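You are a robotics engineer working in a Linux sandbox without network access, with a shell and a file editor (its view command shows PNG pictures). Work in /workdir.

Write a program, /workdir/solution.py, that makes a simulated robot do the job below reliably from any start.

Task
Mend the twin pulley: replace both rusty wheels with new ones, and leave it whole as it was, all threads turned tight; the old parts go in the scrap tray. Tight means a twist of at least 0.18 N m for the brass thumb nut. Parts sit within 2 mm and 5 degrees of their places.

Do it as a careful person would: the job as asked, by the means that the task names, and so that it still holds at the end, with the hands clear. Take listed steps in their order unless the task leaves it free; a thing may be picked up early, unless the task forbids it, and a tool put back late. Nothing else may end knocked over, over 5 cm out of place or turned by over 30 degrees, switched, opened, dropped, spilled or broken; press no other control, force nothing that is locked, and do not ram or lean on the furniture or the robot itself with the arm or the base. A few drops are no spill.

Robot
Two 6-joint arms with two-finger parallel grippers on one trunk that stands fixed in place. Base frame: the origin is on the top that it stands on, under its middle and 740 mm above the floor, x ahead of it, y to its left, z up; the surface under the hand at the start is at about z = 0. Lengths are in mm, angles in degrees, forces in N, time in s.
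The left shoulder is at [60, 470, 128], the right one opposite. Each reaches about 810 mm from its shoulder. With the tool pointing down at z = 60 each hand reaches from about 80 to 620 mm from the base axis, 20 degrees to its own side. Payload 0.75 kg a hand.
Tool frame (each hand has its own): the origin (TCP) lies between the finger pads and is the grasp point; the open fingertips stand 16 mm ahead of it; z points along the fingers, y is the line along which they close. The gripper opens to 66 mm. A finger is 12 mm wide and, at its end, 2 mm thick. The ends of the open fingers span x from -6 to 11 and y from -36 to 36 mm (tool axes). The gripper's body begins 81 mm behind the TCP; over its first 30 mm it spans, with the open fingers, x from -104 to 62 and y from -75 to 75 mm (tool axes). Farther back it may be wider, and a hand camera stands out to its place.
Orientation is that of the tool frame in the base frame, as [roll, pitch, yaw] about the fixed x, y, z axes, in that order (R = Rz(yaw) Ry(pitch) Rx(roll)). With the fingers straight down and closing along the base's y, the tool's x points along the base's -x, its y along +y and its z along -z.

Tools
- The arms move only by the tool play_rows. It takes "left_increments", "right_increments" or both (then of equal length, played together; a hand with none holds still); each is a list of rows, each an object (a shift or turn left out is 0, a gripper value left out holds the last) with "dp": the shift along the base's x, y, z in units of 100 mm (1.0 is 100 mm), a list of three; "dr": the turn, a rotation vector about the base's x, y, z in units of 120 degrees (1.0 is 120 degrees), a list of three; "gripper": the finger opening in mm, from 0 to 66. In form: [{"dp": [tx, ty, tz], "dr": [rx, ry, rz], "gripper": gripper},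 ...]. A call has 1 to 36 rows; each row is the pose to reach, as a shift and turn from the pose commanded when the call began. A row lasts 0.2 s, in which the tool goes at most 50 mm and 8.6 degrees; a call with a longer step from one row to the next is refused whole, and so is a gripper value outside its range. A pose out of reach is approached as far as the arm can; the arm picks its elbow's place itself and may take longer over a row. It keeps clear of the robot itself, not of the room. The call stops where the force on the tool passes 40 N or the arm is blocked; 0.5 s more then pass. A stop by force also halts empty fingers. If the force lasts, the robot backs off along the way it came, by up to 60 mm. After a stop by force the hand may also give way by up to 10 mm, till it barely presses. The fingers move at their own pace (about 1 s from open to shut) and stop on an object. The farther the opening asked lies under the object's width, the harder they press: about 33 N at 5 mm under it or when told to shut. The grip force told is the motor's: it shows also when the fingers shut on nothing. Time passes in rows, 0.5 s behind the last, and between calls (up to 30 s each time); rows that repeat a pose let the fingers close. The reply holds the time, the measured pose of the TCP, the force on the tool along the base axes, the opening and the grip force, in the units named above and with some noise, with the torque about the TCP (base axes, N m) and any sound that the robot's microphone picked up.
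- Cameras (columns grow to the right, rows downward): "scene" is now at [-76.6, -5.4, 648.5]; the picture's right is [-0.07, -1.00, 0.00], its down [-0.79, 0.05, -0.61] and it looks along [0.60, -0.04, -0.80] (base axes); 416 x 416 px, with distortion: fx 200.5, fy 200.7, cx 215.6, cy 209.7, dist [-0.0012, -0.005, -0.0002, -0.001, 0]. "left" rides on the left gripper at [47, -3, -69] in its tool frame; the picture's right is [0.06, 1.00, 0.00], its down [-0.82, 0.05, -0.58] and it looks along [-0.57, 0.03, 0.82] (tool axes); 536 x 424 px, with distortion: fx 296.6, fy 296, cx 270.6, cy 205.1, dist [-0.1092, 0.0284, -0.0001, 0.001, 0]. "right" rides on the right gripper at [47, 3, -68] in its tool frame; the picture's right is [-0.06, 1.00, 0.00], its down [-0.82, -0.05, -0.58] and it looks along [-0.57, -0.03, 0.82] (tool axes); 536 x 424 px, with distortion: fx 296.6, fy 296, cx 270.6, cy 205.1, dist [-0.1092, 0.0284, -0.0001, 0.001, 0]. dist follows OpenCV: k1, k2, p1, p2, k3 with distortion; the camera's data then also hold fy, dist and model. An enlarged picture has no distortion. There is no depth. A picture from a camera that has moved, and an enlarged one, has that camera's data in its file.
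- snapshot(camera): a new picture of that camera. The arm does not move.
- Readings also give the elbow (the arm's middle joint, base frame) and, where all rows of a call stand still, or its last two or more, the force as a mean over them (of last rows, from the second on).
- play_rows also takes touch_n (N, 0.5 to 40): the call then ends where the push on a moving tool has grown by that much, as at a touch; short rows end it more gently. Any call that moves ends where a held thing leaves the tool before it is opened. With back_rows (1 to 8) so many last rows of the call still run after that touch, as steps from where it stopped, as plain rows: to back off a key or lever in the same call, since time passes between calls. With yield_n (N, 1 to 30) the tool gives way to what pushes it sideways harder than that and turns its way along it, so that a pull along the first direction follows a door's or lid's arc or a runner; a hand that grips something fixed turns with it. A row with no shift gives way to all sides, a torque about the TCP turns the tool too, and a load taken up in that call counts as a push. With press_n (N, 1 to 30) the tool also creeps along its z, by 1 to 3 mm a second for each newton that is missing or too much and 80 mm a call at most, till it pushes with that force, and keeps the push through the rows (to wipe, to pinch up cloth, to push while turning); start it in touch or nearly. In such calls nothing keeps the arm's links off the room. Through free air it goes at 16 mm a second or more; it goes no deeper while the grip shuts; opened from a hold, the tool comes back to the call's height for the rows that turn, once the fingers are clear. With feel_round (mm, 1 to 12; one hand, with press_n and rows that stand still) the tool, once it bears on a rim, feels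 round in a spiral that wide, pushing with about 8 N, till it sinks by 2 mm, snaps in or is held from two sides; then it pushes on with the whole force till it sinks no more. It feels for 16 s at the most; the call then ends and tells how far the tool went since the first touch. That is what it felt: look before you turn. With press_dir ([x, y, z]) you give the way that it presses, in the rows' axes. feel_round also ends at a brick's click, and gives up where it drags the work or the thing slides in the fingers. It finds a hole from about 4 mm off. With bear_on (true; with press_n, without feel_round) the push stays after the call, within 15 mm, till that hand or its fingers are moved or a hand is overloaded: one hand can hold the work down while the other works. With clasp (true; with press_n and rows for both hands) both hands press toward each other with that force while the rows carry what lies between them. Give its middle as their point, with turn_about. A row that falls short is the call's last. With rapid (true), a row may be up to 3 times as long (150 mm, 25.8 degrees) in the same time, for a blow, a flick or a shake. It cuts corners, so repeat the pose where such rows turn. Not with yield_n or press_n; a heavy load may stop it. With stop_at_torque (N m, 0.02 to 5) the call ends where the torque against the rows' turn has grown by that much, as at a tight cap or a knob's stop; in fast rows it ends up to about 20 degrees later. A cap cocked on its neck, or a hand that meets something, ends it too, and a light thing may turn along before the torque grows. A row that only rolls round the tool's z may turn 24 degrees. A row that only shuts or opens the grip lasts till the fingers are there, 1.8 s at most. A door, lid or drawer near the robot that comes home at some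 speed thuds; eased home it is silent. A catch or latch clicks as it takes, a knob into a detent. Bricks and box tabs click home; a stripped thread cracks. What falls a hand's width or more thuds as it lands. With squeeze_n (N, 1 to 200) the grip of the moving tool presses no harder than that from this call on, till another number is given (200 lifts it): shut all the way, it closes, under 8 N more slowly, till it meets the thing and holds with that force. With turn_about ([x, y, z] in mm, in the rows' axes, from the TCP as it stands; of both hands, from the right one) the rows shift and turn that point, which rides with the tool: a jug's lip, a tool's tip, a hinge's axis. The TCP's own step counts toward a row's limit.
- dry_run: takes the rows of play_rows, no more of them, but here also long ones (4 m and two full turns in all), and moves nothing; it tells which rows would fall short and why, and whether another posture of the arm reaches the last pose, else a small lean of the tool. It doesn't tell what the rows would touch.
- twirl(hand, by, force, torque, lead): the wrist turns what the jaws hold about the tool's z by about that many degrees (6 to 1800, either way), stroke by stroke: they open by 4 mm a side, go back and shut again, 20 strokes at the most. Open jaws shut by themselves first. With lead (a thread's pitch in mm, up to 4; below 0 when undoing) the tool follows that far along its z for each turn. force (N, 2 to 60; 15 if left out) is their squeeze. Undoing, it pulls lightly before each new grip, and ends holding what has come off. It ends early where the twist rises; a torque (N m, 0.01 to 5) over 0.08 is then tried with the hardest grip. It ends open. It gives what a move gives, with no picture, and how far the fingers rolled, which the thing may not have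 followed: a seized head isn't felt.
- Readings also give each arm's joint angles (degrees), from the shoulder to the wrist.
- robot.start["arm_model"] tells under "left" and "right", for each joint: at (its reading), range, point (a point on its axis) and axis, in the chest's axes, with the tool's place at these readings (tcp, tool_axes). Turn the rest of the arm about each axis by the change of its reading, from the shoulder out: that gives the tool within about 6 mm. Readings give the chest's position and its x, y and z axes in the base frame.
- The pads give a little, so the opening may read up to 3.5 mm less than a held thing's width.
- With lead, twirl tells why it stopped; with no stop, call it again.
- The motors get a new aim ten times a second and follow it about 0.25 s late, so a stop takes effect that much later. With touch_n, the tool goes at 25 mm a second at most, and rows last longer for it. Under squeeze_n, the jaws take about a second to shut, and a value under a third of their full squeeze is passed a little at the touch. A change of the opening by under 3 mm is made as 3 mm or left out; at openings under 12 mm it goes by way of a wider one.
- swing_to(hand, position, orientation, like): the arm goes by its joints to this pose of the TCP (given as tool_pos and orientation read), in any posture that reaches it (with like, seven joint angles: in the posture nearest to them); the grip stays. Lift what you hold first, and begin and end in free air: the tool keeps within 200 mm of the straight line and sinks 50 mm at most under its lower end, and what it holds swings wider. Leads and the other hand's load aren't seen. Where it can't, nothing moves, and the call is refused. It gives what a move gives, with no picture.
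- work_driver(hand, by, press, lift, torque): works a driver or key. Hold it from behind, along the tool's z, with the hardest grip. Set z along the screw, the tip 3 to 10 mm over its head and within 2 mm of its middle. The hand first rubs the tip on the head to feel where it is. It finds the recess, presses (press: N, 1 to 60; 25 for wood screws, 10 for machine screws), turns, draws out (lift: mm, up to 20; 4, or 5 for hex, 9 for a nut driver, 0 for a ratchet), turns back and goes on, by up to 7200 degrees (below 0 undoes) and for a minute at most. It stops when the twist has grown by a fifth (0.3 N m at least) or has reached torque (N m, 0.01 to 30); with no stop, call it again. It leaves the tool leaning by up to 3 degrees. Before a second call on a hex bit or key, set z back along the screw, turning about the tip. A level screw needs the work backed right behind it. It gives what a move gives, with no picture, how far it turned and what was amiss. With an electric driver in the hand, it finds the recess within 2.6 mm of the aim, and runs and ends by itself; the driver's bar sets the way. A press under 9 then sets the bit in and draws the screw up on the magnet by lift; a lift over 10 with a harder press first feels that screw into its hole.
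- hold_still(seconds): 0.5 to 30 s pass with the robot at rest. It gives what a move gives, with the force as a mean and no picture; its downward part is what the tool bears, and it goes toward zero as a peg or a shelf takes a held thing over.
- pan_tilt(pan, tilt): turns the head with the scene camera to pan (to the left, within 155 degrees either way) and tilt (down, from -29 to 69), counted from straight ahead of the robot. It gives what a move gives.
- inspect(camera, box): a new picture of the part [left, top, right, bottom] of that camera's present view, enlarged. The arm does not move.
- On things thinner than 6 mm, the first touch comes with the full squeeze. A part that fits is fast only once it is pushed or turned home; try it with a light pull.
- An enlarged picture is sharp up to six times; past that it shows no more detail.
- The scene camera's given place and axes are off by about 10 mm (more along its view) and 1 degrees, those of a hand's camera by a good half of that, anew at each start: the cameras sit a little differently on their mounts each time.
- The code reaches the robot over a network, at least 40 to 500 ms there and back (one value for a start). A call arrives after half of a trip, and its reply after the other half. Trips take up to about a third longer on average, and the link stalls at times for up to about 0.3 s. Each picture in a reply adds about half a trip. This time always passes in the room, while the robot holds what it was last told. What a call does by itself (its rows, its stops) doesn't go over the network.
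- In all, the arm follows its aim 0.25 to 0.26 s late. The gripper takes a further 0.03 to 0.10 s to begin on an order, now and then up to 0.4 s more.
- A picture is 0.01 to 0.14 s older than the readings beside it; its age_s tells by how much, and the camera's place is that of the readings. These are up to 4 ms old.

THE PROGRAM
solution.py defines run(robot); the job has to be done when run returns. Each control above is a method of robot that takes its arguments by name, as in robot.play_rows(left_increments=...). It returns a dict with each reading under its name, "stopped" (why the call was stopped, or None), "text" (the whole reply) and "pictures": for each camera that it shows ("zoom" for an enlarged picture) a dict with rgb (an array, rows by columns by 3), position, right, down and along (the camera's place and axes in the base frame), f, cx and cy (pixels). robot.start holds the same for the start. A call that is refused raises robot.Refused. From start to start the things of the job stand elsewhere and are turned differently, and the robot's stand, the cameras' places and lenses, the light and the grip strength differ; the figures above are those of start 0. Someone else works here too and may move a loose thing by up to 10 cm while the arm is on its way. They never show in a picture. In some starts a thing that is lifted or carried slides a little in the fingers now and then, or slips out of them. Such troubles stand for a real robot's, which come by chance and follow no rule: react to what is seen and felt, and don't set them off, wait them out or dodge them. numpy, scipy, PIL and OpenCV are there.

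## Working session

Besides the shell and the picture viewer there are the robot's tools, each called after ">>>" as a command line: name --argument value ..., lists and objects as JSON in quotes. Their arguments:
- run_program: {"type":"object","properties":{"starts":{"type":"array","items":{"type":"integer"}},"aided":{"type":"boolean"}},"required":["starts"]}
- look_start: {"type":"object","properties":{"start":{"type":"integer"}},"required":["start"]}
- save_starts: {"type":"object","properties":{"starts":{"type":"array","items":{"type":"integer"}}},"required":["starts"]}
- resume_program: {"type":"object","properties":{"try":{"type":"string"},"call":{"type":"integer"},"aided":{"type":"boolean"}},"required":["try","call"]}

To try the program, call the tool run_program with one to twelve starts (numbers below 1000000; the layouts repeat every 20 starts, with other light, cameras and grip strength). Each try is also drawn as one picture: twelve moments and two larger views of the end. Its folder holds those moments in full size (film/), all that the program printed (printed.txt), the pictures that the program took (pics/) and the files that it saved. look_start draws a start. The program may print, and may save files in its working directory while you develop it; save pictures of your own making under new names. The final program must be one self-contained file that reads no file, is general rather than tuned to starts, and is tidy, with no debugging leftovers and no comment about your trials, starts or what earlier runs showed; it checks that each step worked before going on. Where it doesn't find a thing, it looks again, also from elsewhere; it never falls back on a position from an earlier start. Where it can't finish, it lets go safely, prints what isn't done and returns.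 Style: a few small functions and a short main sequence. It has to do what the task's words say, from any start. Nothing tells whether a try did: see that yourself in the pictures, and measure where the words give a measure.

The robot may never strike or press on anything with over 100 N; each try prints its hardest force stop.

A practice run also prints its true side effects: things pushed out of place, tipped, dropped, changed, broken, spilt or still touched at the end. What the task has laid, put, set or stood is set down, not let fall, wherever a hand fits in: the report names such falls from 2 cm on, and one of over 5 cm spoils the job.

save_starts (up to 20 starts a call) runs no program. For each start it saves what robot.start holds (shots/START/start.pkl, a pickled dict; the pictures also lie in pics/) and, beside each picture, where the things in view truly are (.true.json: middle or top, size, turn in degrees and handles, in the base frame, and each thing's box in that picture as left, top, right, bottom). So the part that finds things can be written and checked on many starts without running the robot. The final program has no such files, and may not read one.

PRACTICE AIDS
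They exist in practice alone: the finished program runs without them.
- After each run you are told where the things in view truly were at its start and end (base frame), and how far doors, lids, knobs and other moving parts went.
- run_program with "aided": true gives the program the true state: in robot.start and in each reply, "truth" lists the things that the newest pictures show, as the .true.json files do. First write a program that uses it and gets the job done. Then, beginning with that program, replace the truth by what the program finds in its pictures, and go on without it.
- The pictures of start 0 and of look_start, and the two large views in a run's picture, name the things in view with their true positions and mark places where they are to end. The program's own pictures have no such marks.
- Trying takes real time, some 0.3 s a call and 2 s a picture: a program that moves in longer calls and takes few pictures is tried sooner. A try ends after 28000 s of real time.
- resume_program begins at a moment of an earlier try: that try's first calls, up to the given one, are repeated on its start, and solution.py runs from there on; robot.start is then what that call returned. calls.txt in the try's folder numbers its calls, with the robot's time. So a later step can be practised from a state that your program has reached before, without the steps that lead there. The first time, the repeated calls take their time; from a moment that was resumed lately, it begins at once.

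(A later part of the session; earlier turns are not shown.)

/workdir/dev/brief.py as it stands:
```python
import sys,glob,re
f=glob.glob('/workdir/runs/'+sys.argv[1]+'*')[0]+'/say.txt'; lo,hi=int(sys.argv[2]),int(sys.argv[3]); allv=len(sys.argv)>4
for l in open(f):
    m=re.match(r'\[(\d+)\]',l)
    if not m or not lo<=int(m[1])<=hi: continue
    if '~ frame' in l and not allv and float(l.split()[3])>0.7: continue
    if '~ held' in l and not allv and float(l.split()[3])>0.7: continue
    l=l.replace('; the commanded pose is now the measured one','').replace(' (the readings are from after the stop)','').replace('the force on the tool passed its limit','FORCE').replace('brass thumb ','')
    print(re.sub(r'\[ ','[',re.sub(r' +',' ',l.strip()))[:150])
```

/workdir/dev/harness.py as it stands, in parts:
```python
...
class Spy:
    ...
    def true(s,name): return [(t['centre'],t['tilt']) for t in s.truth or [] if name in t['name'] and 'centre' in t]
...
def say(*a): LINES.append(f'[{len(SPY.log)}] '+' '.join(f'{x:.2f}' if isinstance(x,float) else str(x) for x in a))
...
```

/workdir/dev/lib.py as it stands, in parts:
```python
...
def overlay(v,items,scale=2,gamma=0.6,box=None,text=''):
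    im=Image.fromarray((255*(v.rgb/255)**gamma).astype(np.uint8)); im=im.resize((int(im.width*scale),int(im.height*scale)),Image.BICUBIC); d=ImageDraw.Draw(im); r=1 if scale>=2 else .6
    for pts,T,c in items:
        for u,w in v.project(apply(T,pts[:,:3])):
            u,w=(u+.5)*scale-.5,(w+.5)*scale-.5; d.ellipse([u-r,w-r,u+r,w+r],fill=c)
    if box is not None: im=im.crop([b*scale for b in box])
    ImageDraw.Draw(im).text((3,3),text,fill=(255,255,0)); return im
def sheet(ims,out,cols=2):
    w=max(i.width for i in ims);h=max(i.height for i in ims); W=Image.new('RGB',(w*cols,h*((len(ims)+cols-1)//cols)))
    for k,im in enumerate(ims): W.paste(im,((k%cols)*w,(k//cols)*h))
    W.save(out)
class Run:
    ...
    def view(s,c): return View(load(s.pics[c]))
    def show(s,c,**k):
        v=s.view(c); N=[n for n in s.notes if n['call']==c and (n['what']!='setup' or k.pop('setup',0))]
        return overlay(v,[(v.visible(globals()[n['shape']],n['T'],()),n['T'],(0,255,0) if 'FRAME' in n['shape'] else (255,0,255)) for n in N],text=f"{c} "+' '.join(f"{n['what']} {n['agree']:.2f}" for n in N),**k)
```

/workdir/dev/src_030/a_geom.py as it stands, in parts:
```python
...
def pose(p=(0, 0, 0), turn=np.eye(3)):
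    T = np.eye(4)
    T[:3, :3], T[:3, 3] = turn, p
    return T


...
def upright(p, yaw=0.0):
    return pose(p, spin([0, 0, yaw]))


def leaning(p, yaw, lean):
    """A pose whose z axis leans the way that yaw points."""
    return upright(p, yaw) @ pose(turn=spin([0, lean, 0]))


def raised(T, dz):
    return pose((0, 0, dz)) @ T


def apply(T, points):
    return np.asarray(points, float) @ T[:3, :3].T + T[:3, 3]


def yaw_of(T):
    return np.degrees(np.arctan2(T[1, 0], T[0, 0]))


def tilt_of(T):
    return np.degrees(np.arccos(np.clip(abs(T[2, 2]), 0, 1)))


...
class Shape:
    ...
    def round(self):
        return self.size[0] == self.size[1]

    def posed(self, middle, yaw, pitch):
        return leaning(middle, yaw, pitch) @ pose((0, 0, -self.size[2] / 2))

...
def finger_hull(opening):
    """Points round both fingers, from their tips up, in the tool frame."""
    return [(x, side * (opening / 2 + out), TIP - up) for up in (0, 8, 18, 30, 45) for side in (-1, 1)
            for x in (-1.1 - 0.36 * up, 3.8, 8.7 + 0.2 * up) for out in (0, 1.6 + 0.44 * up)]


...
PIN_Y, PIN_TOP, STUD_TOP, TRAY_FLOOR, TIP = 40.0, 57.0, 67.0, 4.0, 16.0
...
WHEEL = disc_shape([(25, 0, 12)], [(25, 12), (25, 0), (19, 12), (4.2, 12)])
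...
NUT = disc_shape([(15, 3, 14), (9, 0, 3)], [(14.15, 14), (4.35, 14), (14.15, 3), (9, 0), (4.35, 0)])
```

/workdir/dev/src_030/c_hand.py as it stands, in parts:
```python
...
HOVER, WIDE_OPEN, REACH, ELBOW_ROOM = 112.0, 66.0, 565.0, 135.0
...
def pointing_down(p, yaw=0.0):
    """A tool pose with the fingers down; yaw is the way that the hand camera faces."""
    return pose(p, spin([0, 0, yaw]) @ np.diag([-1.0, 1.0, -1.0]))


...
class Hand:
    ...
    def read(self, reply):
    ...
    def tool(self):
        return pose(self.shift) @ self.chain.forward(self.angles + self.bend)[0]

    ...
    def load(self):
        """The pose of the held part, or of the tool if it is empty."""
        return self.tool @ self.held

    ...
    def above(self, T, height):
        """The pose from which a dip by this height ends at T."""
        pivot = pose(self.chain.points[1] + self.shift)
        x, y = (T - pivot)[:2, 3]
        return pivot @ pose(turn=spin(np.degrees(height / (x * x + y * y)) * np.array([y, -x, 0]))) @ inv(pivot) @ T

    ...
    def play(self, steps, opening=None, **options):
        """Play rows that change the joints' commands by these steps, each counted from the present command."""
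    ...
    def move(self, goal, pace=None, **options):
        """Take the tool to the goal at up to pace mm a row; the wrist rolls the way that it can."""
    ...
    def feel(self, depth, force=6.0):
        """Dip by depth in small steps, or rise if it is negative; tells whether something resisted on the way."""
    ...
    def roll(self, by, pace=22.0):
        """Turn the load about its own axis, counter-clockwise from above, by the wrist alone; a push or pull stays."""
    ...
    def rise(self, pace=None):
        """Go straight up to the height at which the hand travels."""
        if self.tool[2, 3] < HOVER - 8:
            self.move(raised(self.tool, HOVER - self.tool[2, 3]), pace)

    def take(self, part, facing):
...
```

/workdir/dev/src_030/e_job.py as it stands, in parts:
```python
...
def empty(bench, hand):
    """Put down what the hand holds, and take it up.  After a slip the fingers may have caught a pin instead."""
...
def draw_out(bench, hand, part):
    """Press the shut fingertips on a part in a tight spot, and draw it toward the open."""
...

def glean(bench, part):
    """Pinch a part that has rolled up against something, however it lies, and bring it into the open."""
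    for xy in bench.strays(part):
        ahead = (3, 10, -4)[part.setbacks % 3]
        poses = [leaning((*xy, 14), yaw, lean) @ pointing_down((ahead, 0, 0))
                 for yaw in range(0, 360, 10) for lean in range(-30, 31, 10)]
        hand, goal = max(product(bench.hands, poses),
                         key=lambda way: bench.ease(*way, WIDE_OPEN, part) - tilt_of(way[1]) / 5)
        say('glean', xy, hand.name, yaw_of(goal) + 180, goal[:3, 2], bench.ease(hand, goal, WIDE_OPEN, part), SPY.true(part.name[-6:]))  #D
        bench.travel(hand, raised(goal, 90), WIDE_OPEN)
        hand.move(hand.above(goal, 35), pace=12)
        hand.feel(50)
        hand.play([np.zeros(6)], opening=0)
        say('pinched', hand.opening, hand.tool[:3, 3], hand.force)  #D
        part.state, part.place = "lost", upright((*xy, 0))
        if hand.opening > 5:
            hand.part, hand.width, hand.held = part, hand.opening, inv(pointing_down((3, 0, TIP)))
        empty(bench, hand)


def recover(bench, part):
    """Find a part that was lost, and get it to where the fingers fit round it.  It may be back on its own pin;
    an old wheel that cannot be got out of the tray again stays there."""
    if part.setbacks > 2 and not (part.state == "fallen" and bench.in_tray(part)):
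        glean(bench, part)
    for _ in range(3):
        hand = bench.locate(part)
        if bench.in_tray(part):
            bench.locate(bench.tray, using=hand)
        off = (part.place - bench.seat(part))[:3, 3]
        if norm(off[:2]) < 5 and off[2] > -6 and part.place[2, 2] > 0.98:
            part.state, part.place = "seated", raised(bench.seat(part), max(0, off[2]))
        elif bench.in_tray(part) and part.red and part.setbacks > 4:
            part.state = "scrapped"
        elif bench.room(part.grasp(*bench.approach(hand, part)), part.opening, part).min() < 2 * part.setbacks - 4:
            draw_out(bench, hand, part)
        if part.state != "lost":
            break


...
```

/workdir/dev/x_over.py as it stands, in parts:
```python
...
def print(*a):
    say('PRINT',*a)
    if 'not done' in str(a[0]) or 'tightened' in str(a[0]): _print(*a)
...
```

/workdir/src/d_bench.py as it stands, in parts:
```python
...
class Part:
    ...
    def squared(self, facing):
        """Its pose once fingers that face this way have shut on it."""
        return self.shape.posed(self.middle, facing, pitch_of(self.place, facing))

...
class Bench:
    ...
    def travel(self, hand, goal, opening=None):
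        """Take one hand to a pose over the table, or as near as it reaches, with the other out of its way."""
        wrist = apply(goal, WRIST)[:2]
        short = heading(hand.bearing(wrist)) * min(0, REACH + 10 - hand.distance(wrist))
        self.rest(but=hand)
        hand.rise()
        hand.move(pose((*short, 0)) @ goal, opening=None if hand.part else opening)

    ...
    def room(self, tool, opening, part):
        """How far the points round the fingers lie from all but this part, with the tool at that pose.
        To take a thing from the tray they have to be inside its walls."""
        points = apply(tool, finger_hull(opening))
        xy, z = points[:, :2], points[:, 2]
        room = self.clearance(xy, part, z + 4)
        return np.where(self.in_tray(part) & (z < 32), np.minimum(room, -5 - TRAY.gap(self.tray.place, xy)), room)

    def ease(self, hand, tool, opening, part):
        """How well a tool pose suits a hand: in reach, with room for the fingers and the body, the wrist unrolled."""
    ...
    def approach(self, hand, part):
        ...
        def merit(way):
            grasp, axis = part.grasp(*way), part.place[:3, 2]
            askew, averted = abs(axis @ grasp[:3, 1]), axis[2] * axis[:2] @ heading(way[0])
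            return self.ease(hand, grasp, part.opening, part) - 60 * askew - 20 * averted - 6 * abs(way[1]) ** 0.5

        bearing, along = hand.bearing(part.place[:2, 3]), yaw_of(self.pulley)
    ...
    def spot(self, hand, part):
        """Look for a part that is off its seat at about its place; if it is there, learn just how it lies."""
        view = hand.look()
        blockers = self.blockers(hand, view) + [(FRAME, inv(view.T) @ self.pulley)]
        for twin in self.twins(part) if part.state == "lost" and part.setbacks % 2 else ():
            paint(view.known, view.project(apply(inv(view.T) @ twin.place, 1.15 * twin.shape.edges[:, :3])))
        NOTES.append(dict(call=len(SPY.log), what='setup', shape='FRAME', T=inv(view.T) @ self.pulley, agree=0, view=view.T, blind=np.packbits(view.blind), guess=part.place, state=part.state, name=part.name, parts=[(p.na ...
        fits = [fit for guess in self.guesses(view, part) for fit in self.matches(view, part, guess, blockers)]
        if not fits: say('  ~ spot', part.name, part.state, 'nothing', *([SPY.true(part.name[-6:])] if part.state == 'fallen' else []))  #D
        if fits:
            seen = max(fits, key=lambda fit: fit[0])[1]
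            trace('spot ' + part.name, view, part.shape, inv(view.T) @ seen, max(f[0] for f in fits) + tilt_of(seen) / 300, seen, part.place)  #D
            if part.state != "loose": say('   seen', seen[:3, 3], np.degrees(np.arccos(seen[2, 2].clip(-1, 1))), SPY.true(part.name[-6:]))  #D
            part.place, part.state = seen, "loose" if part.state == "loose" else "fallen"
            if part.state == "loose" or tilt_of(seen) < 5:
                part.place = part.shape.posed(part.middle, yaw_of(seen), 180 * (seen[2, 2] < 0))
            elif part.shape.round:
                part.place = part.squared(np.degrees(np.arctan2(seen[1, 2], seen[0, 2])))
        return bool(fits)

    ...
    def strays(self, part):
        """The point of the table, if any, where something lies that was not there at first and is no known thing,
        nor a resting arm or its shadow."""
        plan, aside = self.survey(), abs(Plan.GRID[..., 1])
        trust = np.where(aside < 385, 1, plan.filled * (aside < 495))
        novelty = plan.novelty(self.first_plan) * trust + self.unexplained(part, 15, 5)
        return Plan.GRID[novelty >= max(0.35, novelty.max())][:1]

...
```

>>> run_program --starts '[224,225,226,227,228,229,230,231]' --aided true

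```text
start 224: the program ran to its end; ended at 1208 s after 757 calls; force stops 0; side effects: none; picture: runs/031_start224/film.png
truly, at the start (base frame, mm): new wheel middle [405.0, -347.0, 6.0], turned -100.0 degrees; new wheel middle [141.0, -304.0, 6.0], turned 153.0 degrees; pulley cover plate middle [340.0, -30.0, 53.0], turned -90.0 degrees; brass thumb nut middle [340.0, -30.0, 64.0], turned -90.0 degrees; rusty wheel middle [340.0, 10.0, 34.0], turned -90.0 degrees; rusty wheel middle [340.0, -70.0, 34.0], turned -90.0 degrees; scrap tray top [330.0, 280.0, 4.0], turned -90.0 degrees; scrap tray middle [330.0, 280.0, 14.0], turned -90.0 degrees; leaflet middle [592.0, -55.0, 133.0], turned -107.0 degrees
truly, at the end (base frame, mm): new wheel middle [340.0, -70.0, 34.0], turned -24.0 degrees; steel collar middle [339.0, 141.0, 4.0], turned -49.0 degrees; new wheel middle [340.0, 10.0, 34.0], turned -6.0 degrees; steel collar middle [237.0, -196.0, 4.0], turned -120.0 degrees; pulley cover plate middle [310.0, -250.0, 4.0], turned -90.0 degrees; brass thumb nut middle [244.0, -129.0, 7.0], turned -174.0 degrees; rusty wheel middle [329.0, 241.0, 10.0], turned -165.0 degrees; rusty wheel middle [334.0, 315.0, 10.0], turned -78.0 degrees; scrap tray top [330.0, 280.0, 4.0], turned -90.0 degrees; scrap tray middle [330.0, 280.0, 14.0], turned -90.0 degrees
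245 286 rusty OK (158, 97, 6, 180) L 
326 377 rusty OK (-97, 9, 6, 0)  1 der the hand
391 423 rusty OK (-83, 75, 6, 180)  
438 496 rusty OK (-61, 73, 16, 27)  
535 570 new w OK (-76, -9, 6, 180) (-199, -274, 6, 0)  
588 630 new w OK (-99, -6, 6, 0) (-199, -274, 6, 0)  
649 690 new w OK (105, 40, 6, 0) Ls 
706 755 new w OK (-80, 37, 6, 0)

start 225: the program ran to its end; ended at 972 s after 716 calls; force stops 0; side effects: none; picture: runs/031_start225/film.png
truly, at the start (base frame, mm): new wheel middle [189.0, -32.0, 6.0], turned 54.0 degrees; new wheel middle [295.0, -272.0, 6.0], turned -42.0 degrees; pulley cover plate middle [290.0, 20.0, 53.0], turned -90.0 degrees; brass thumb nut middle [290.0, 20.0, 64.0], turned -90.0 degrees; rusty wheel middle [290.0, 60.0, 34.0], turned -90.0 degrees; rusty wheel middle [290.0, -20.0, 34.0], turned -90.0 degrees; scrap tray top [280.0, 330.0, 4.0], turned -90.0 degrees; leaflet middle [541.0, 55.0, 133.0], turned -83.0 degrees; scrap tray middle [280.0, 330.0, 14.0], turned -90.0 degrees
truly, at the end (base frame, mm): new wheel middle [188.0, -32.0, 6.0], turned 53.0 degrees; steel collar middle [267.0, 187.0, 4.0], turned -53.0 degrees; new wheel middle [295.0, -272.0, 6.0], turned -42.0 degrees; steel collar middle [287.0, -151.0, 4.0], turned -132.0 degrees; pulley cover plate middle [73.0, 182.0, 4.0], turned -90.0 degrees; brass thumb nut middle [185.0, 141.0, 7.0], turned 175.0 degrees; rusty wheel middle [286.0, 74.0, 50.0], turned -98.0 degrees; rusty wheel middle [278.0, 374.0, 10.0], turned -179.0 degrees; scrap tray top [278.0, 330.0, 4.0], turned -90.0 degrees; scrap tray middle [278.0, 330.0, 14.0], turned -90.0 degrees
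262 324 rusty OK (-67, -26, 12, 17)  
340 403 rusty OK (77, -138, 5, 180)  
417 715 rusty FAIL (-1, 53, 49, 58) gggg 6  rusty wheel

start 226: the program ran to its end; ended at 1606 s after 1103 calls; force stops 0; side effects: none; picture: runs/031_start226/film.png
truly, at the start (base frame, mm): new wheel middle [363.0, -149.0, 6.0], turned -42.0 degrees; new wheel middle [154.0, 27.0, 6.0], turned 163.0 degrees; pulley cover plate middle [340.0, 70.0, 53.0], turned -90.0 degrees; brass thumb nut middle [340.0, 70.0, 64.0], turned -90.0 degrees; rusty wheel middle [340.0, 110.0, 34.0], turned -90.0 degrees; rusty wheel middle [340.0, 30.0, 34.0], turned -90.0 degrees; scrap tray top [330.0, 380.0, 4.0], turned -90.0 degrees; leaflet middle [535.0, -43.0, 133.0], turned -89.0 degrees; scrap tray middle [330.0, 380.0, 14.0], turned -90.0 degrees
truly, at the end (base frame, mm): new wheel middle [340.0, 30.0, 34.0], turned -4.0 degrees; steel collar middle [259.0, 222.0, 4.0], turned -47.0 degrees; new wheel middle [340.0, 110.0, 34.0], turned -112.0 degrees; steel collar middle [345.0, 239.0, 4.0], turned -37.0 degrees; pulley cover plate middle [195.0, 243.0, 4.0], turned -90.0 degrees; brass thumb nut middle [230.0, 144.0, 7.0], turned -160.0 degrees; rusty wheel middle [319.0, 336.0, 10.0], turned 21.0 degrees; rusty wheel middle [320.0, 419.0, 10.0], turned 43.0 degrees; scrap tray top [324.0, 380.0, 4.0], turned -90.0 degrees; scrap tray middle [324.0, 380.0, 14.0], turned -90.0 degrees
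223 262 rusty OK (71, -69, 5, 180) L 
278 335 rusty OK (83, -55, 5, 180) L 
349 384 rusty OK (-67, 32, 5, 180)  
400 458 rusty OK (-82, 72, 14, 21)  
474 672 new w OK (-7, -51, 49, 57) dg 2 e to be seen
693 759 new w OK (73, -29, 5, 180) L 
777 1040 new w OK (96, 42, 18, 36) dggL 3 e to be seen
1057 1101 new w OK (-74, 70, 5, 0)

start 227: the program ran to its end; ended at 1465 s after 909 calls; force stops 0; side effects: sp wheel0 on the floor; picture: runs/031_start227/film.png
truly, at the start (base frame, mm): new wheel middle [260.0, -345.0, 6.0], turned 161.0 degrees; new wheel middle [252.0, -155.0, 6.0], turned -140.0 degrees; pulley cover plate middle [290.0, 20.0, 53.0], turned -90.0 degrees; brass thumb nut middle [290.0, 20.0, 64.0], turned -90.0 degrees; rusty wheel middle [290.0, 60.0, 34.0], turned -90.0 degrees; rusty wheel middle [290.0, -20.0, 34.0], turned -90.0 degrees; scrap tray top [280.0, 330.0, 4.0], turned -90.0 degrees; leaflet middle [484.0, 54.0, 133.0], turned -90.0 degrees; scrap tray middle [280.0, 330.0, 14.0], turned -90.0 degrees
truly, at the end (base frame, mm): steel collar middle [288.0, 189.0, 4.0], turned -48.0 degrees; new wheel middle [252.0, -155.0, 6.0], turned -140.0 degrees; steel collar middle [174.0, -139.0, 4.0], turned -113.0 degrees; pulley cover plate middle [78.0, 184.0, 4.0], turned -91.0 degrees; brass thumb nut middle [190.0, 141.0, 7.0], turned -178.0 degrees; rusty wheel middle [270.0, 287.0, 10.0], turned -175.0 degrees; rusty wheel middle [272.0, 367.0, 10.0], turned -83.0 degrees; scrap tray top [272.0, 329.0, 4.0], turned -91.0 degrees; scrap tray middle [272.0, 329.0, 14.0], turned -91.0 degrees
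238 274 rusty OK (-80, -17, 6, 0)  
291 352 rusty OK (70, -6, 6, 180) L 
368 405 rusty OK (68, 52, 6, 180) L 
421 476 rusty OK (57, 45, 17, 151)  
498 536 new w OK (-86, -116, 6, 0)  
551 908 new w FAIL (-426, -120, 4, 84) gggg 6 e to be seen

start 228: the program ran to its end; ended at 893 s after 622 calls; force stops 0; side effects: none; picture: runs/031_start228/film.png
truly, at the start (base frame, mm): new wheel middle [127.0, -79.0, 6.0], turned -118.0 degrees; new wheel middle [205.0, -298.0, 6.0], turned -138.0 degrees; pulley cover plate middle [240.0, -80.0, 53.0], turned -90.0 degrees; brass thumb nut middle [240.0, -80.0, 64.0], turned -90.0 degrees; rusty wheel middle [240.0, -40.0, 34.0], turned -90.0 degrees; rusty wheel middle [240.0, -120.0, 34.0], turned -90.0 degrees; scrap tray top [230.0, 230.0, 4.0], turned -90.0 degrees; leaflet middle [531.0, -79.0, 133.0], turned -102.0 degrees; scrap tray middle [230.0, 230.0, 14.0], turned -90.0 degrees
truly, at the end (base frame, mm): new wheel middle [127.0, -79.0, 6.0], turned -118.0 degrees; steel collar middle [321.0, -230.0, 4.0], turned -130.0 degrees; new wheel middle [205.0, -298.0, 6.0], turned -138.0 degrees; steel collar middle [335.0, -161.0, 4.0], turned -130.0 degrees; pulley cover plate middle [96.0, -206.0, 4.0], turned -90.0 degrees; brass thumb nut middle [340.0, -94.0, 7.0], turned 174.0 degrees; rusty wheel middle [240.0, -40.0, 34.0], turned -91.0 degrees; rusty wheel middle [233.0, -132.0, 50.0], turned -45.0 degrees; scrap tray top [230.0, 230.0, 4.0], turned -90.0 degrees; scrap tray middle [230.0, 230.0, 14.0], turned -90.0 degrees
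231 621 rusty FAIL (2, -72, 50, 43) dddd 6  rusty wheel

start 229: the program ran to its end; ended at 910 s after 737 calls; force stops 0; side effects: none; picture: runs/031_start229/film.png
truly, at the start (base frame, mm): new wheel middle [328.0, -219.0, 6.0], turned 74.0 degrees; new wheel middle [260.0, -307.0, 6.0], turned 51.0 degrees; pulley cover plate middle [340.0, -30.0, 53.0], turned -90.0 degrees; brass thumb nut middle [340.0, -30.0, 64.0], turned -90.0 degrees; rusty wheel middle [340.0, 10.0, 34.0], turned -90.0 degrees; rusty wheel middle [340.0, -70.0, 34.0], turned -90.0 degrees; scrap tray top [330.0, 280.0, 4.0], turned -90.0 degrees; leaflet middle [601.0, -37.0, 133.0], turned -100.0 degrees; scrap tray middle [330.0, 280.0, 14.0], turned -90.0 degrees
truly, at the end (base frame, mm): new wheel middle [340.0, 10.0, 34.0], turned 111.0 degrees; steel collar middle [340.0, 142.0, 4.0], turned -53.0 degrees; new wheel middle [340.0, -70.0, 34.0], turned -71.0 degrees; steel collar middle [245.0, -205.0, 4.0], turned -136.0 degrees; pulley cover plate middle [131.0, -164.0, 4.0], turned -90.0 degrees; brass thumb nut middle [248.0, -137.0, 7.0], turned -177.0 degrees; rusty wheel middle [337.0, 244.0, 10.0], turned 104.0 degrees; rusty wheel middle [331.0, 321.0, 10.0], turned 22.0 degrees; scrap tray top [334.0, 279.0, 4.0], turned -91.0 degrees; scrap tray middle [334.0, 279.0, 14.0], turned -91.0 degrees
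229 262 rusty OK (7, -56, 61, 1)  
277 350 rusty OK (-166, -206, 5, 0)  
364 396 rusty OK (-51, 80, 17, 30)  
412 447 rusty OK (-62, 96, 5, 180)  
465 504 new w OK (-139, -22, 5, 0)  
522 567 new w OK (-105, 17, 5, 0)  
585 624 new w OK (-119, 98, 5, 0)  
663 735 new w OK (-9, 53, 48, 49)

start 230: the program ran to its end; ended at 945 s after 741 calls; force stops 0; side effects: none; picture: runs/031_start230/film.png
truly, at the start (base frame, mm): new wheel middle [142.0, -340.0, 6.0], turned -57.0 degrees; new wheel middle [247.0, -269.0, 6.0], turned 62.0 degrees; pulley cover plate middle [190.0, -80.0, 53.0], turned -90.0 degrees; brass thumb nut middle [190.0, -80.0, 64.0], turned -90.0 degrees; rusty wheel middle [190.0, -40.0, 34.0], turned -90.0 degrees; rusty wheel middle [190.0, -120.0, 34.0], turned -90.0 degrees; scrap tray top [180.0, 230.0, 4.0], turned -90.0 degrees; leaflet middle [430.0, -180.0, 133.0], turned -89.0 degrees; scrap tray middle [180.0, 230.0, 14.0], turned -90.0 degrees
truly, at the end (base frame, mm): new wheel middle [190.0, -120.0, 34.0], turned -142.0 degrees; steel collar middle [106.0, -230.0, 4.0], turned -103.0 degrees; new wheel middle [190.0, -40.0, 34.0], turned 97.0 degrees; steel collar middle [169.0, -250.0, 4.0], turned -121.0 degrees; pulley cover plate middle [292.0, -515.0, 4.0], turned 91.0 degrees; brass thumb nut middle [89.0, -163.0, 7.0], turned -168.0 degrees; rusty wheel middle [178.0, 194.0, 10.0], turned 63.0 degrees; rusty wheel middle [181.0, 274.0, 10.0], turned 99.0 degrees; scrap tray top [180.0, 230.0, 4.0], turned -90.0 degrees; leaflet middle [432.0, -180.0, 133.0], turned -89.0 degrees; scrap tray middle [180.0, 230.0, 14.0], turned -90.0 degrees
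231 269 rusty OK (78, -91, 6, 180)  
288 349 rusty OK (117, -22, 6, 0) L 
369 406 rusty OK (112, 68, 6, 180) L 
424 460 rusty OK (-91, 81, 6, 180)  
508 541 new w OK (-69, -54, 13, 163)  
557 618 new w OK (-61, -89, 16, 26)  
637 669 new w OK (84, 47, 6, 180)  
687 739 new w OK (84, 44, 6, 0)

start 231: the program ran to its end; ended at 1089 s after 744 calls; force stops 0; side effects: none; picture: runs/031_start231/film.png
truly, at the start (base frame, mm): new wheel middle [303.0, -362.0, 6.0], turned -44.0 degrees; new wheel middle [302.0, -506.0, 6.0], turned 41.0 degrees; pulley cover plate middle [240.0, -80.0, 53.0], turned -90.0 degrees; brass thumb nut middle [240.0, -80.0, 64.0], turned -90.0 degrees; rusty wheel middle [240.0, -40.0, 34.0], turned -90.0 degrees; rusty wheel middle [240.0, -120.0, 34.0], turned -90.0 degrees; scrap tray top [230.0, 230.0, 4.0], turned -90.0 degrees; scrap tray middle [230.0, 230.0, 14.0], turned -90.0 degrees; leaflet middle [442.0, 49.0, 133.0], turned -92.0 degrees
truly, at the end (base frame, mm): new wheel middle [240.0, -40.0, 34.0], turned 154.0 degrees; steel collar middle [240.0, -252.0, 4.0], turned -130.0 degrees; new wheel middle [240.0, -120.0, 34.0], turned -44.0 degrees; steel collar middle [153.0, -225.0, 4.0], turned -110.0 degrees; pulley cover plate middle [28.0, -192.0, 4.0], turned -89.0 degrees; brass thumb nut middle [142.0, -154.0, 7.0], turned -158.0 degrees; rusty wheel middle [230.0, 185.0, 10.0], turned 13.0 degrees; rusty wheel middle [228.0, 268.0, 10.0], turned 89.0 degrees; scrap tray top [229.0, 230.0, 4.0], turned -90.0 degrees; scrap tray middle [229.0, 230.0, 14.0], turned -90.0 degrees; leaflet middle [458.0, 69.0, 133.0], turned -89.0 degrees
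229 289 rusty OK (-60, -69, 17, 27)  
304 361 rusty OK (-73, -22, 6, 180)  
377 414 rusty OK (-115, 82, 6, 0)  
431 497 rusty OK (78, 90, 6, 0) L 
517 566 new w OK (-109, -18, 6, 0) L 1 der the hand
582 626 new w OK (-62, -75, 23, 173)  
643 684 new w OK (-57, 92, 17, 150)  
702 742 new w OK (-71, 93, 6, 0)
```

```bash
cd /workdir; python3 dev/brief.py 031_start225 415 520 | cut -c1-140 | head -60; echo; python3 dev/brief.py 031_start228 229 330 | cut -c1-140 | grep -v drawn | head -50
```

```text
[420] ~ spot rusty wheel 0.87 [-10.4 -6.5 45.5] [-16.5 56. 0. ]
[420] seen [283.5 72.5 45.5] 58.35 [([188.0, -32.0, 6.0], 0), ([295.0, -272.0, 6.0], 0), ([286.0, 73.0, 50.0], 58), ([278.0, 374.0, 10.0], 1
[422] ~ spot rusty wheel 0.66 [0.4 1. 0.4] [0.3 -0.1 -0. ]
[422] seen [282.4 72.7 45.4] 58.24 [([188.0, -32.0, 6.0], 0), ([295.0, -272.0, 6.0], 0), ([286.0, 73.0, 50.0], 58), ([278.0, 374.0, 10.0], 1
[424] ~ spot rusty wheel 0.70 [-0.2 0.1 0.1] [-0.1 -0.3 0. ]
[424] seen [282.3 72.6 45.6] 57.95 [([188.0, -32.0, 6.0], 0), ([295.0, -272.0, 6.0], 0), ([286.0, 73.0, 50.0], 58), ([278.0, 374.0, 10.0], 1
[427] ~ spot rusty wheel 0.60 [-0.7 -0.1 0.7] [-0.2 0.5 -0. ]
[427] seen [282.3 72.9 46.6] 58.43 [([188.0, -32.0, 6.0], 0), ([295.0, -272.0, 6.0], 0), ([286.0, 73.0, 50.0], 58), ([278.0, 374.0, 10.0], 1
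[428] line [0. -0.6] 23.46 0.66
[437] take rusty wheel 52.40 [-0.6 -3. 13. ] [2.4 -1.5 0.9]
[438] PRINT the left hand missed the rusty wheel
[441] ~ spot rusty wheel 0.69 [8.1 -8.6 4.9] [-27.1 -55. -15.1]
[441] seen [287.8 83.6 42.2] 29.86 [([188.0, -32.0, 6.0], 0), ([295.0, -272.0, 6.0], 0), ([286.0, 74.0, 50.0], 57), ([278.0, 374.0, 10.0], 1
[443] ~ spot rusty wheel fallen nothing [([188.0, -32.0, 6.0], 0), ([295.0, -272.0, 6.0], 0), ([286.0, 74.0, 50.0], 57), ([278.0, 374.0, 10.
[445] ~ spot rusty wheel lost nothing
[447] ~ spot rusty wheel 0.75 [2.3 4. -1.9] [-173. 5.8 7.4]
[447] seen [278.7 71.1 43.6] 116.68 [([188.0, -32.0, 6.0], 0), ([295.0, -272.0, 6.0], 0), ([286.0, 74.0, 50.0], 57), ([278.0, 374.0, 10.0], 
[449] ~ spot rusty wheel 0.84 [-2.3 2.9 -13.5] [-7.6 5.9 0.1]
[449] seen [279.4 82.5 51.7] 122.31 [([188.0, -32.0, 6.0], 0), ([295.0, -272.0, 6.0], 0), ([286.0, 74.0, 50.0], 57), ([278.0, 374.0, 10.0], 
[451] ~ spot rusty wheel 0.91 [-0.8 0.4 -0.7] [0. 0.1 0. ]
[451] seen [279.7 82.8 52.7] 122.44 [([188.0, -32.0, 6.0], 0), ([295.0, -272.0, 6.0], 0), ([286.0, 74.0, 50.0], 57), ([278.0, 374.0, 10.0], 
[454] ~ spot rusty wheel 0.89 [0. -0.5 -0.2] [0.2 -0.3 0. ]
[454] seen [279.2 82.7 52.8] 122.13 [([188.0, -32.0, 6.0], 0), ([295.0, -272.0, 6.0], 0), ([286.0, 74.0, 50.0], 57), ([278.0, 374.0, 10.0], 
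[455] line [0.2 -0.1] 23.08 0.36
[463] take rusty wheel 52.10 [9.5 -2.4 4.9] [1.2 -0.5 3.5]
[464] PRINT the left hand missed the rusty wheel
[473] glean [264. -135.] right 130.00 [0. 0. -1.] 90.11 [([188.0, -32.0, 6.0], 0), ([295.0, -272.0, 6.0], 0), ([286.0, 74.0, 50.0], 57), ([2
[485] felt 18.00 [-0.2 0.2 10.8]
[487] pinched 0.00 [255.9 -134.4 16.5] [-2.3 -2.8 5. ]
[490] ~ spot rusty wheel lost nothing
[492] ~ spot rusty wheel lost nothing
[494] ~ spot rusty wheel lost nothing
[520] ~ spot rusty wheel lost nothing

[235] ~ spot rusty wheel lost nothing
[261] ~ spot rusty wheel 0.79 [1.3 6.3 44.2] [43. -0.4 -0.1]
[261] seen [252.1 -151.3 44.2] 42.97 [([127.0, -79.0, 6.0], 0), ([205.0, -298.0, 6.0], 0), ([240.0, -40.0, 34.0], 0), ([242.0, -152.0, 50.0]
[263] ~ spot rusty wheel 0.73 [-0.3 1.1 0.1] [-0.2 -6.1 -0. ]
[263] seen [252.3 -152.4 44.5] 36.92 [([127.0, -79.0, 6.0], 0), ([205.0, -298.0, 6.0], 0), ([240.0, -40.0, 34.0], 0), ([242.0, -152.0, 50.0]
[265] ~ spot rusty wheel 0.72 [-0.2 0.3 -0.2] [0.8 -0.6 0. ]
[265] seen [252.5 -152.7 44.4] 36.35 [([127.0, -79.0, 6.0], 0), ([205.0, -298.0, 6.0], 0), ([240.0, -40.0, 34.0], 0), ([242.0, -152.0, 50.0]
[268] ~ spot rusty wheel 0.87 [-0.1 -0.4 1.1] [-0.4 5.8 0. ]
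[268] seen [252. -152.3 45.4] 42.14 [([127.0, -79.0, 6.0], 0), ([205.0, -298.0, 6.0], 0), ([240.0, -40.0, 34.0], 0), ([242.0, -152.0, 50.0],
[269] line [-0.4 0.8] 25.04 0.26
[279] take rusty wheel 11.80 [-5.2 3.8 13.3] [-2.5 0.8 2. ]
[280] PRINT the right hand missed the rusty wheel
[283] ~ spot rusty wheel lost nothing
[285] ~ spot rusty wheel lost nothing
[287] ~ spot rusty wheel lost nothing
[313] ~ spot rusty wheel 0.71 [4.5 -19.9 47.4] [-36.7 41.6 -0.2]
[313] seen [241.3 -130.2 47.4] 55.48 [([127.0, -79.0, 6.0], 0), ([205.0, -298.0, 6.0], 0), ([240.0, -40.0, 34.0], 0), ([234.0, -132.0, 51.0]
[315] ~ spot rusty wheel 0.66 [-1.9 1. -2.9] [2.3 10.5 0.1]
[315] seen [244.5 -128.7 47.3] 65.97 [([127.0, -79.0, 6.0], 0), ([205.0, -298.0, 6.0], 0), ([240.0, -40.0, 34.0], 0), ([234.0, -132.0, 51.0]
[324] draw [-0.5 -0.9] [235.6 -134. 80.9] [240.3 -132.1 91. ] [0. -0.4 0.2]
```

```bash
cd /workdir; python3 - <<'E'
exec(open('/workdir/dev/lib.py').read())
A=Run('031_start225'); B=Run('031_start228')
ims=[A.show(c,scale=1) for c in (420,428,455)]+[B.show(c,scale=1) for c in (261,268,313)] if 0 else None
def pic(R,c):
    c=max(k for k in R.pics if k<=c); return R.show(c,scale=1.0)
sheet([pic(A,c) for c in (420,428,455)]+[pic(B,c) for c in (261,269,313)],'/workdir/dev/m.png',3)
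E
python3 dev/brief.py 031_start225 520 720 | grep -E 'take|PRINT|glean|pinched|draw ' | cut -c1-110;  python3 dev/brief.py 031_start228 324 720 | grep -E 'take|PRINT|glean|pinched|draw |seen' | cut -c1-110
```

```text
[527] PRINT the rusty wheel is nowhere to be seen
[535] glean [264. -135.] right 320.00 [0. 0. -1.] 90.30 [([188.0, -32.0, 6.0], 0), ([295.0, -272.0, 6.0], 0), 
[548] pinched 0.00 [268.8 -144.8 16.6] [-0.1 -1. 0.5]
[588] PRINT the rusty wheel is nowhere to be seen
[596] glean [264. -135.] right 140.00 [0. 0. -1.] 90.83 [([188.0, -32.0, 6.0], 0), ([295.0, -272.0, 6.0], 0), 
[609] pinched 0.00 [262.8 -141.8 16.3] [-0.9 -2.8 1.6]
[651] PRINT the rusty wheel is nowhere to be seen
[659] glean [264. -135.] right 130.00 [0. 0. -1.] 90.11 [([188.0, -32.0, 6.0], 0), ([295.0, -272.0, 6.0], 0), 
[673] pinched 0.00 [257.3 -133.6 16.5] [-0.1 -0.5 0.8]
[715] PRINT the rusty wheel is nowhere to be seen
[324] draw [-0.5 -0.9] [235.6 -134. 80.9] [240.3 -132.1 91. ] [0. -0.4 0.2]
[336] seen [235.9 -135.7 53.9] 126.93 [([127.0, -79.0, 6.0], 0), ([205.0, -298.0, 6.0], 0), ([240.0, -40.0, 34
[338] seen [235.8 -135.6 52.8] 120.95 [([127.0, -79.0, 6.0], 0), ([205.0, -298.0, 6.0], 0), ([240.0, -40.0, 34
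[346] draw [-0.5 -0.9] [232.5 -132.5 80.8] [239. -131.6 90.2] [-0.7 -1. 0.2]
[358] seen [232.6 -125.4 33. ] 27.04 [([127.0, -79.0, 6.0], 0), ([205.0, -298.0, 6.0], 0), ([240.0, -40.0, 34.
[390] PRINT the rusty wheel is nowhere to be seen
[402] seen [236.1 -138.8 52.5] 105.15 [([127.0, -79.0, 6.0], 0), ([205.0, -298.0, 6.0], 0), ([240.0, -40.0, 34
[432] seen [244. -131. 40.8] 31.21 [([127.0, -79.0, 6.0], 0), ([205.0, -298.0, 6.0], 0), ([240.0, -40.0, 34.0]
[438] PRINT the rusty wheel is nowhere to be seen
[448] seen [236.8 -135.1 52. ] 124.36 [([127.0, -79.0, 6.0], 0), ([205.0, -298.0, 6.0], 0), ([240.0, -40.0, 34
[450] seen [235.7 -136.2 52.8] 120.26 [([127.0, -79.0, 6.0], 0), ([205.0, -298.0, 6.0], 0), ([240.0, -40.0, 34
[459] draw [-0.5 -0.9] [233.3 -132.7 81.2] [238.8 -132.1 90.4] [0. -0.3 0.3]
[471] seen [238.2 -131.7 47.4] 94.60 [([127.0, -79.0, 6.0], 0), ([205.0, -298.0, 6.0], 0), ([240.0, -40.0, 34.
[503] seen [249.2 -36.3 48.6] 28.68 [([127.0, -79.0, 6.0], 0), ([205.0, -298.0, 6.0], 0), ([240.0, -40.0, 34.0
[505] PRINT the rusty wheel is nowhere to be seen
[517] seen [235.5 -136.2 52.7] 119.03 [([127.0, -79.0, 6.0], 0), ([205.0, -298.0, 6.0], 0), ([240.0, -40.0, 34
[519] seen [235.8 -136.3 52.7] 120.74 [([127.0, -79.0, 6.0], 0), ([205.0, -298.0, 6.0], 0), ([240.0, -40.0, 34
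[527] draw [-0.5 -0.9] [233.1 -134.2 80.5] [238.9 -132.2 90.2] [0.2 -1.2 0.8]
[539] seen [240.8 -131.5 48.3] 96.97 [([127.0, -79.0, 6.0], 0), ([205.0, -298.0, 6.0], 0), ([240.0, -40.0, 34.
[569] seen [242.3 -129.2 42.6] 31.13 [([127.0, -79.0, 6.0], 0), ([205.0, -298.0, 6.0], 0), ([240.0, -40.0, 34.
[573] PRINT the rusty wheel is nowhere to be seen
[585] seen [238.2 -128.6 43.4] 24.67 [([127.0, -79.0, 6.0], 0), ([205.0, -298.0, 6.0], 0), ([240.0, -40.0, 34.
[615] seen [239.5 -133.3 43.5] 11.25 [([127.0, -79.0, 6.0], 0), ([205.0, -298.0, 6.0], 0), ([240.0, -40.0, 34.
[621] PRINT the rusty wheel is nowhere to be seen
```

View /workdir/dev/m.png

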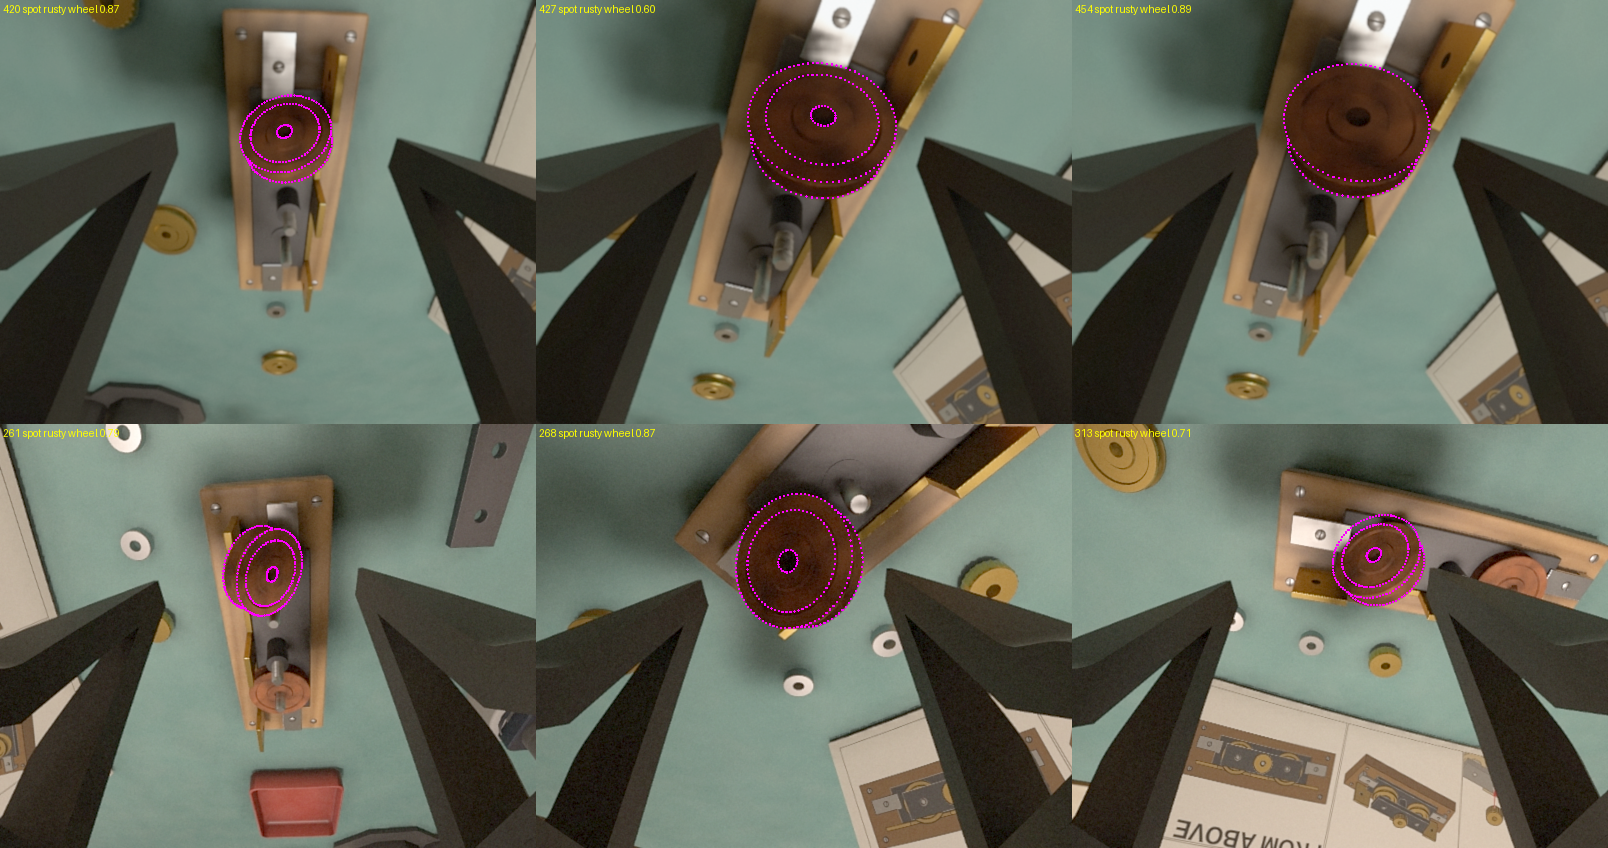

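```bash
cd /workdir; python3 - <<'E'
exec(open('/workdir/dev/lib.py').read())
A=Run('031_start225')
ims=[]
for n in A.notes:
    if n['what']=='setup' and 490<n['call']<720:
        pul=n['view']@n['T']; g=apply(inv(pul),n['guess'][:3,3])
        if norm(g[:2]-(0,53))<60:
            v=A.view(n['call']); ims.append(overlay(v,[],scale=0.7,text=f"{n['call']} {g.round()}"))
print(len(ims)); sheet(ims[:8],'/workdir/dev/m.png',4)
E
```

```text
9
```

View /workdir/dev/m.png

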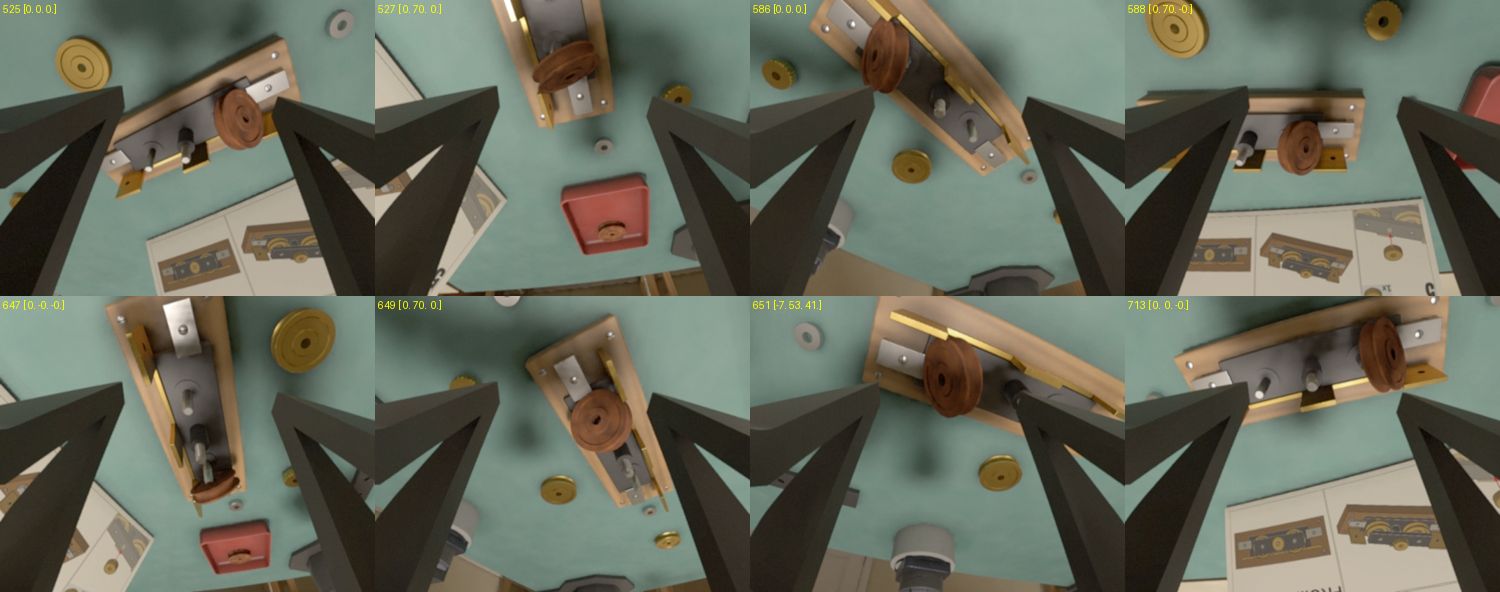

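```bash
cd /workdir; python3 - <<'E'
def rep(a,b):
    global s
    assert s.count(a)==1,a
    s=s.replace(a,b)
p='src/a_geom.py'; s=open(p).read()
rep('''    """Points round both fingers, from their tips up, in the tool frame."""''','''    """Points round both fingers, from their tips up, and a little way that they shut, in the tool frame."""''')
rep('''for out in (0, 1.6 + 0.44 * up)]''','''for out in (-5, 0, 1.6 + 0.44 * up)]''')
open(p,'w').write(s)

p='src/c_hand.py'; s=open(p).read()
rep('''        if self.tool[2, 3] < HOVER - 8:
            self.move(raised(self.tool, HOVER - self.tool[2, 3]), pace)
''','''        height = min(self.tool[2, 3], self.load[2, 3] + 2 * TIP)
        if height < HOVER - 8:
            self.move(raised(self.tool, HOVER - height), pace)
''')
open(p,'w').write(s)

p='src/d_bench.py'; s=open(p).read()
rep('''            return self.ease(hand, grasp, part.opening, part) - 60 * askew - 20 * averted - 6 * abs(way[1]) ** 0.5
''','''            return (self.ease(hand, grasp, part.opening, part) - 60 * askew - 100 * (askew > 0.45) - 20 * averted
                    - 6 * abs(way[1]) ** 0.5)
''')
rep('''                part.place = part.squared(np.degrees(np.arctan2(seen[1, 2], seen[0, 2])))
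''','''                x, y, z = seen[:3, 2] * (1 if part.shape is NUT else np.sign(seen[2, 2]))
                part.place = part.shape.posed(part.middle, *np.degrees([np.arctan2(y, x), np.arccos(z)]))
''')
open(p,'w').write(s)

p='src/e_job.py'; s=open(p).read()
i=s.index('def glean'); j=s.index('def recover')
s=s[:i]+'''def pinch(bench, hand, part, goal, opening, overhang=0.0):
    """Shut the fingers on a part at that pose, however it lies there, and bring it into the open."""
    bench.travel(hand, raised(goal, HOVER - goal[2, 3]), opening)
    hand.move(hand.above(goal, 25), pace=12)
    hand.feel((hand.tool - goal)[2, 3])
    hand.play([np.zeros(6)], opening=0)
    say('pinched', hand.opening, hand.tool[:3, 3], goal[:3, 3], hand.force)  #D
    part.state = "lost"
    if hand.opening > 5:
        hand.part, hand.width, hand.held = part, hand.opening, inv(pointing_down((3, 0, TIP + overhang)))
    empty(bench, hand)


def glean(bench, part):
    """Pinch a part that the scene camera shows to have rolled up against something."""
    for xy in bench.strays(part):
        ahead = (3, 10, -4)[part.setbacks % 3]
        poses = [leaning((*xy, 14), yaw, lean) @ pointing_down((ahead, 0, 0))
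                 for yaw in range(0, 360, 10) for lean in range(-30, 31, 10)]
        hand, goal = max(product(bench.hands, poses),
                         key=lambda way: bench.ease(*way, WIDE_OPEN, part) - tilt_of(way[1]) / 5)
        say('glean', xy, hand.name, yaw_of(goal) + 180, goal[:3, 2], bench.ease(hand, goal, WIDE_OPEN, part), SPY.true(part.name[-6:]))  #D
        pinch(bench, hand, part, raised(goal, -8), WIDE_OPEN)


def dislodge(bench, hand, part):
    """Get a part out of a tight spot: a wheel that leans steeply is pinched by its top, if there is room there."""
    top, yaw = apply(part.place, (-18, 0, 6)), yaw_of(pose(turn=np.roll(part.place[:3, :3], 1, axis=1)))
    poses = [upright(top, yaw + turn) @ pointing_down((3, 0, TIP - 7)) for turn in (-90, 90)]
    goal = max(poses, key=lambda T: bench.ease(hand, T, 44, part))
    if part.shape is WHEEL and tilt_of(part.place) > 35 and bench.room(goal, 44, part).min() > 0:
        say('pluck', top, yaw, SPY.true(part.name[-6:]))  #D
        pinch(bench, hand, part, goal, 44, overhang=36)
    else:
        draw_out(bench, hand, part)


'''+s[j:]
rep('''< 2 * part.setbacks - 4:
            draw_out(bench, hand, part)''','''< 2 * part.setbacks - 4:
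            dislodge(bench, hand, part)''')
open(p,'w').write(s)
E
grep -n "yaw_of(part.place)\|yaw_of(last)" src/*.py | cut -c1-150
```

```text
src/d_bench.py:181:        yaws = np.arange(0, 360, 10) if part.shape.round else yaw_of(part.place) + np.array([0, 180])
src/d_bench.py:258:            guesses.append(upright((*xy, 0), yaw_of(part.place)))
src/d_bench.py:260:            guesses.append(upright((*xy, 50), yaw_of(part.place)))
src/d_bench.py:325:            yield from make_plan().find(part.shape, part.red, yaw_of(last), bonus)[:2]
src/d_bench.py:328:                yield upright((*xy, 0), yaw_of(last))
src/e_job.py:358:    part.state, part.place = "lost", upright((*(top[:2] + 30 * way), 0), yaw_of(part.place))
```

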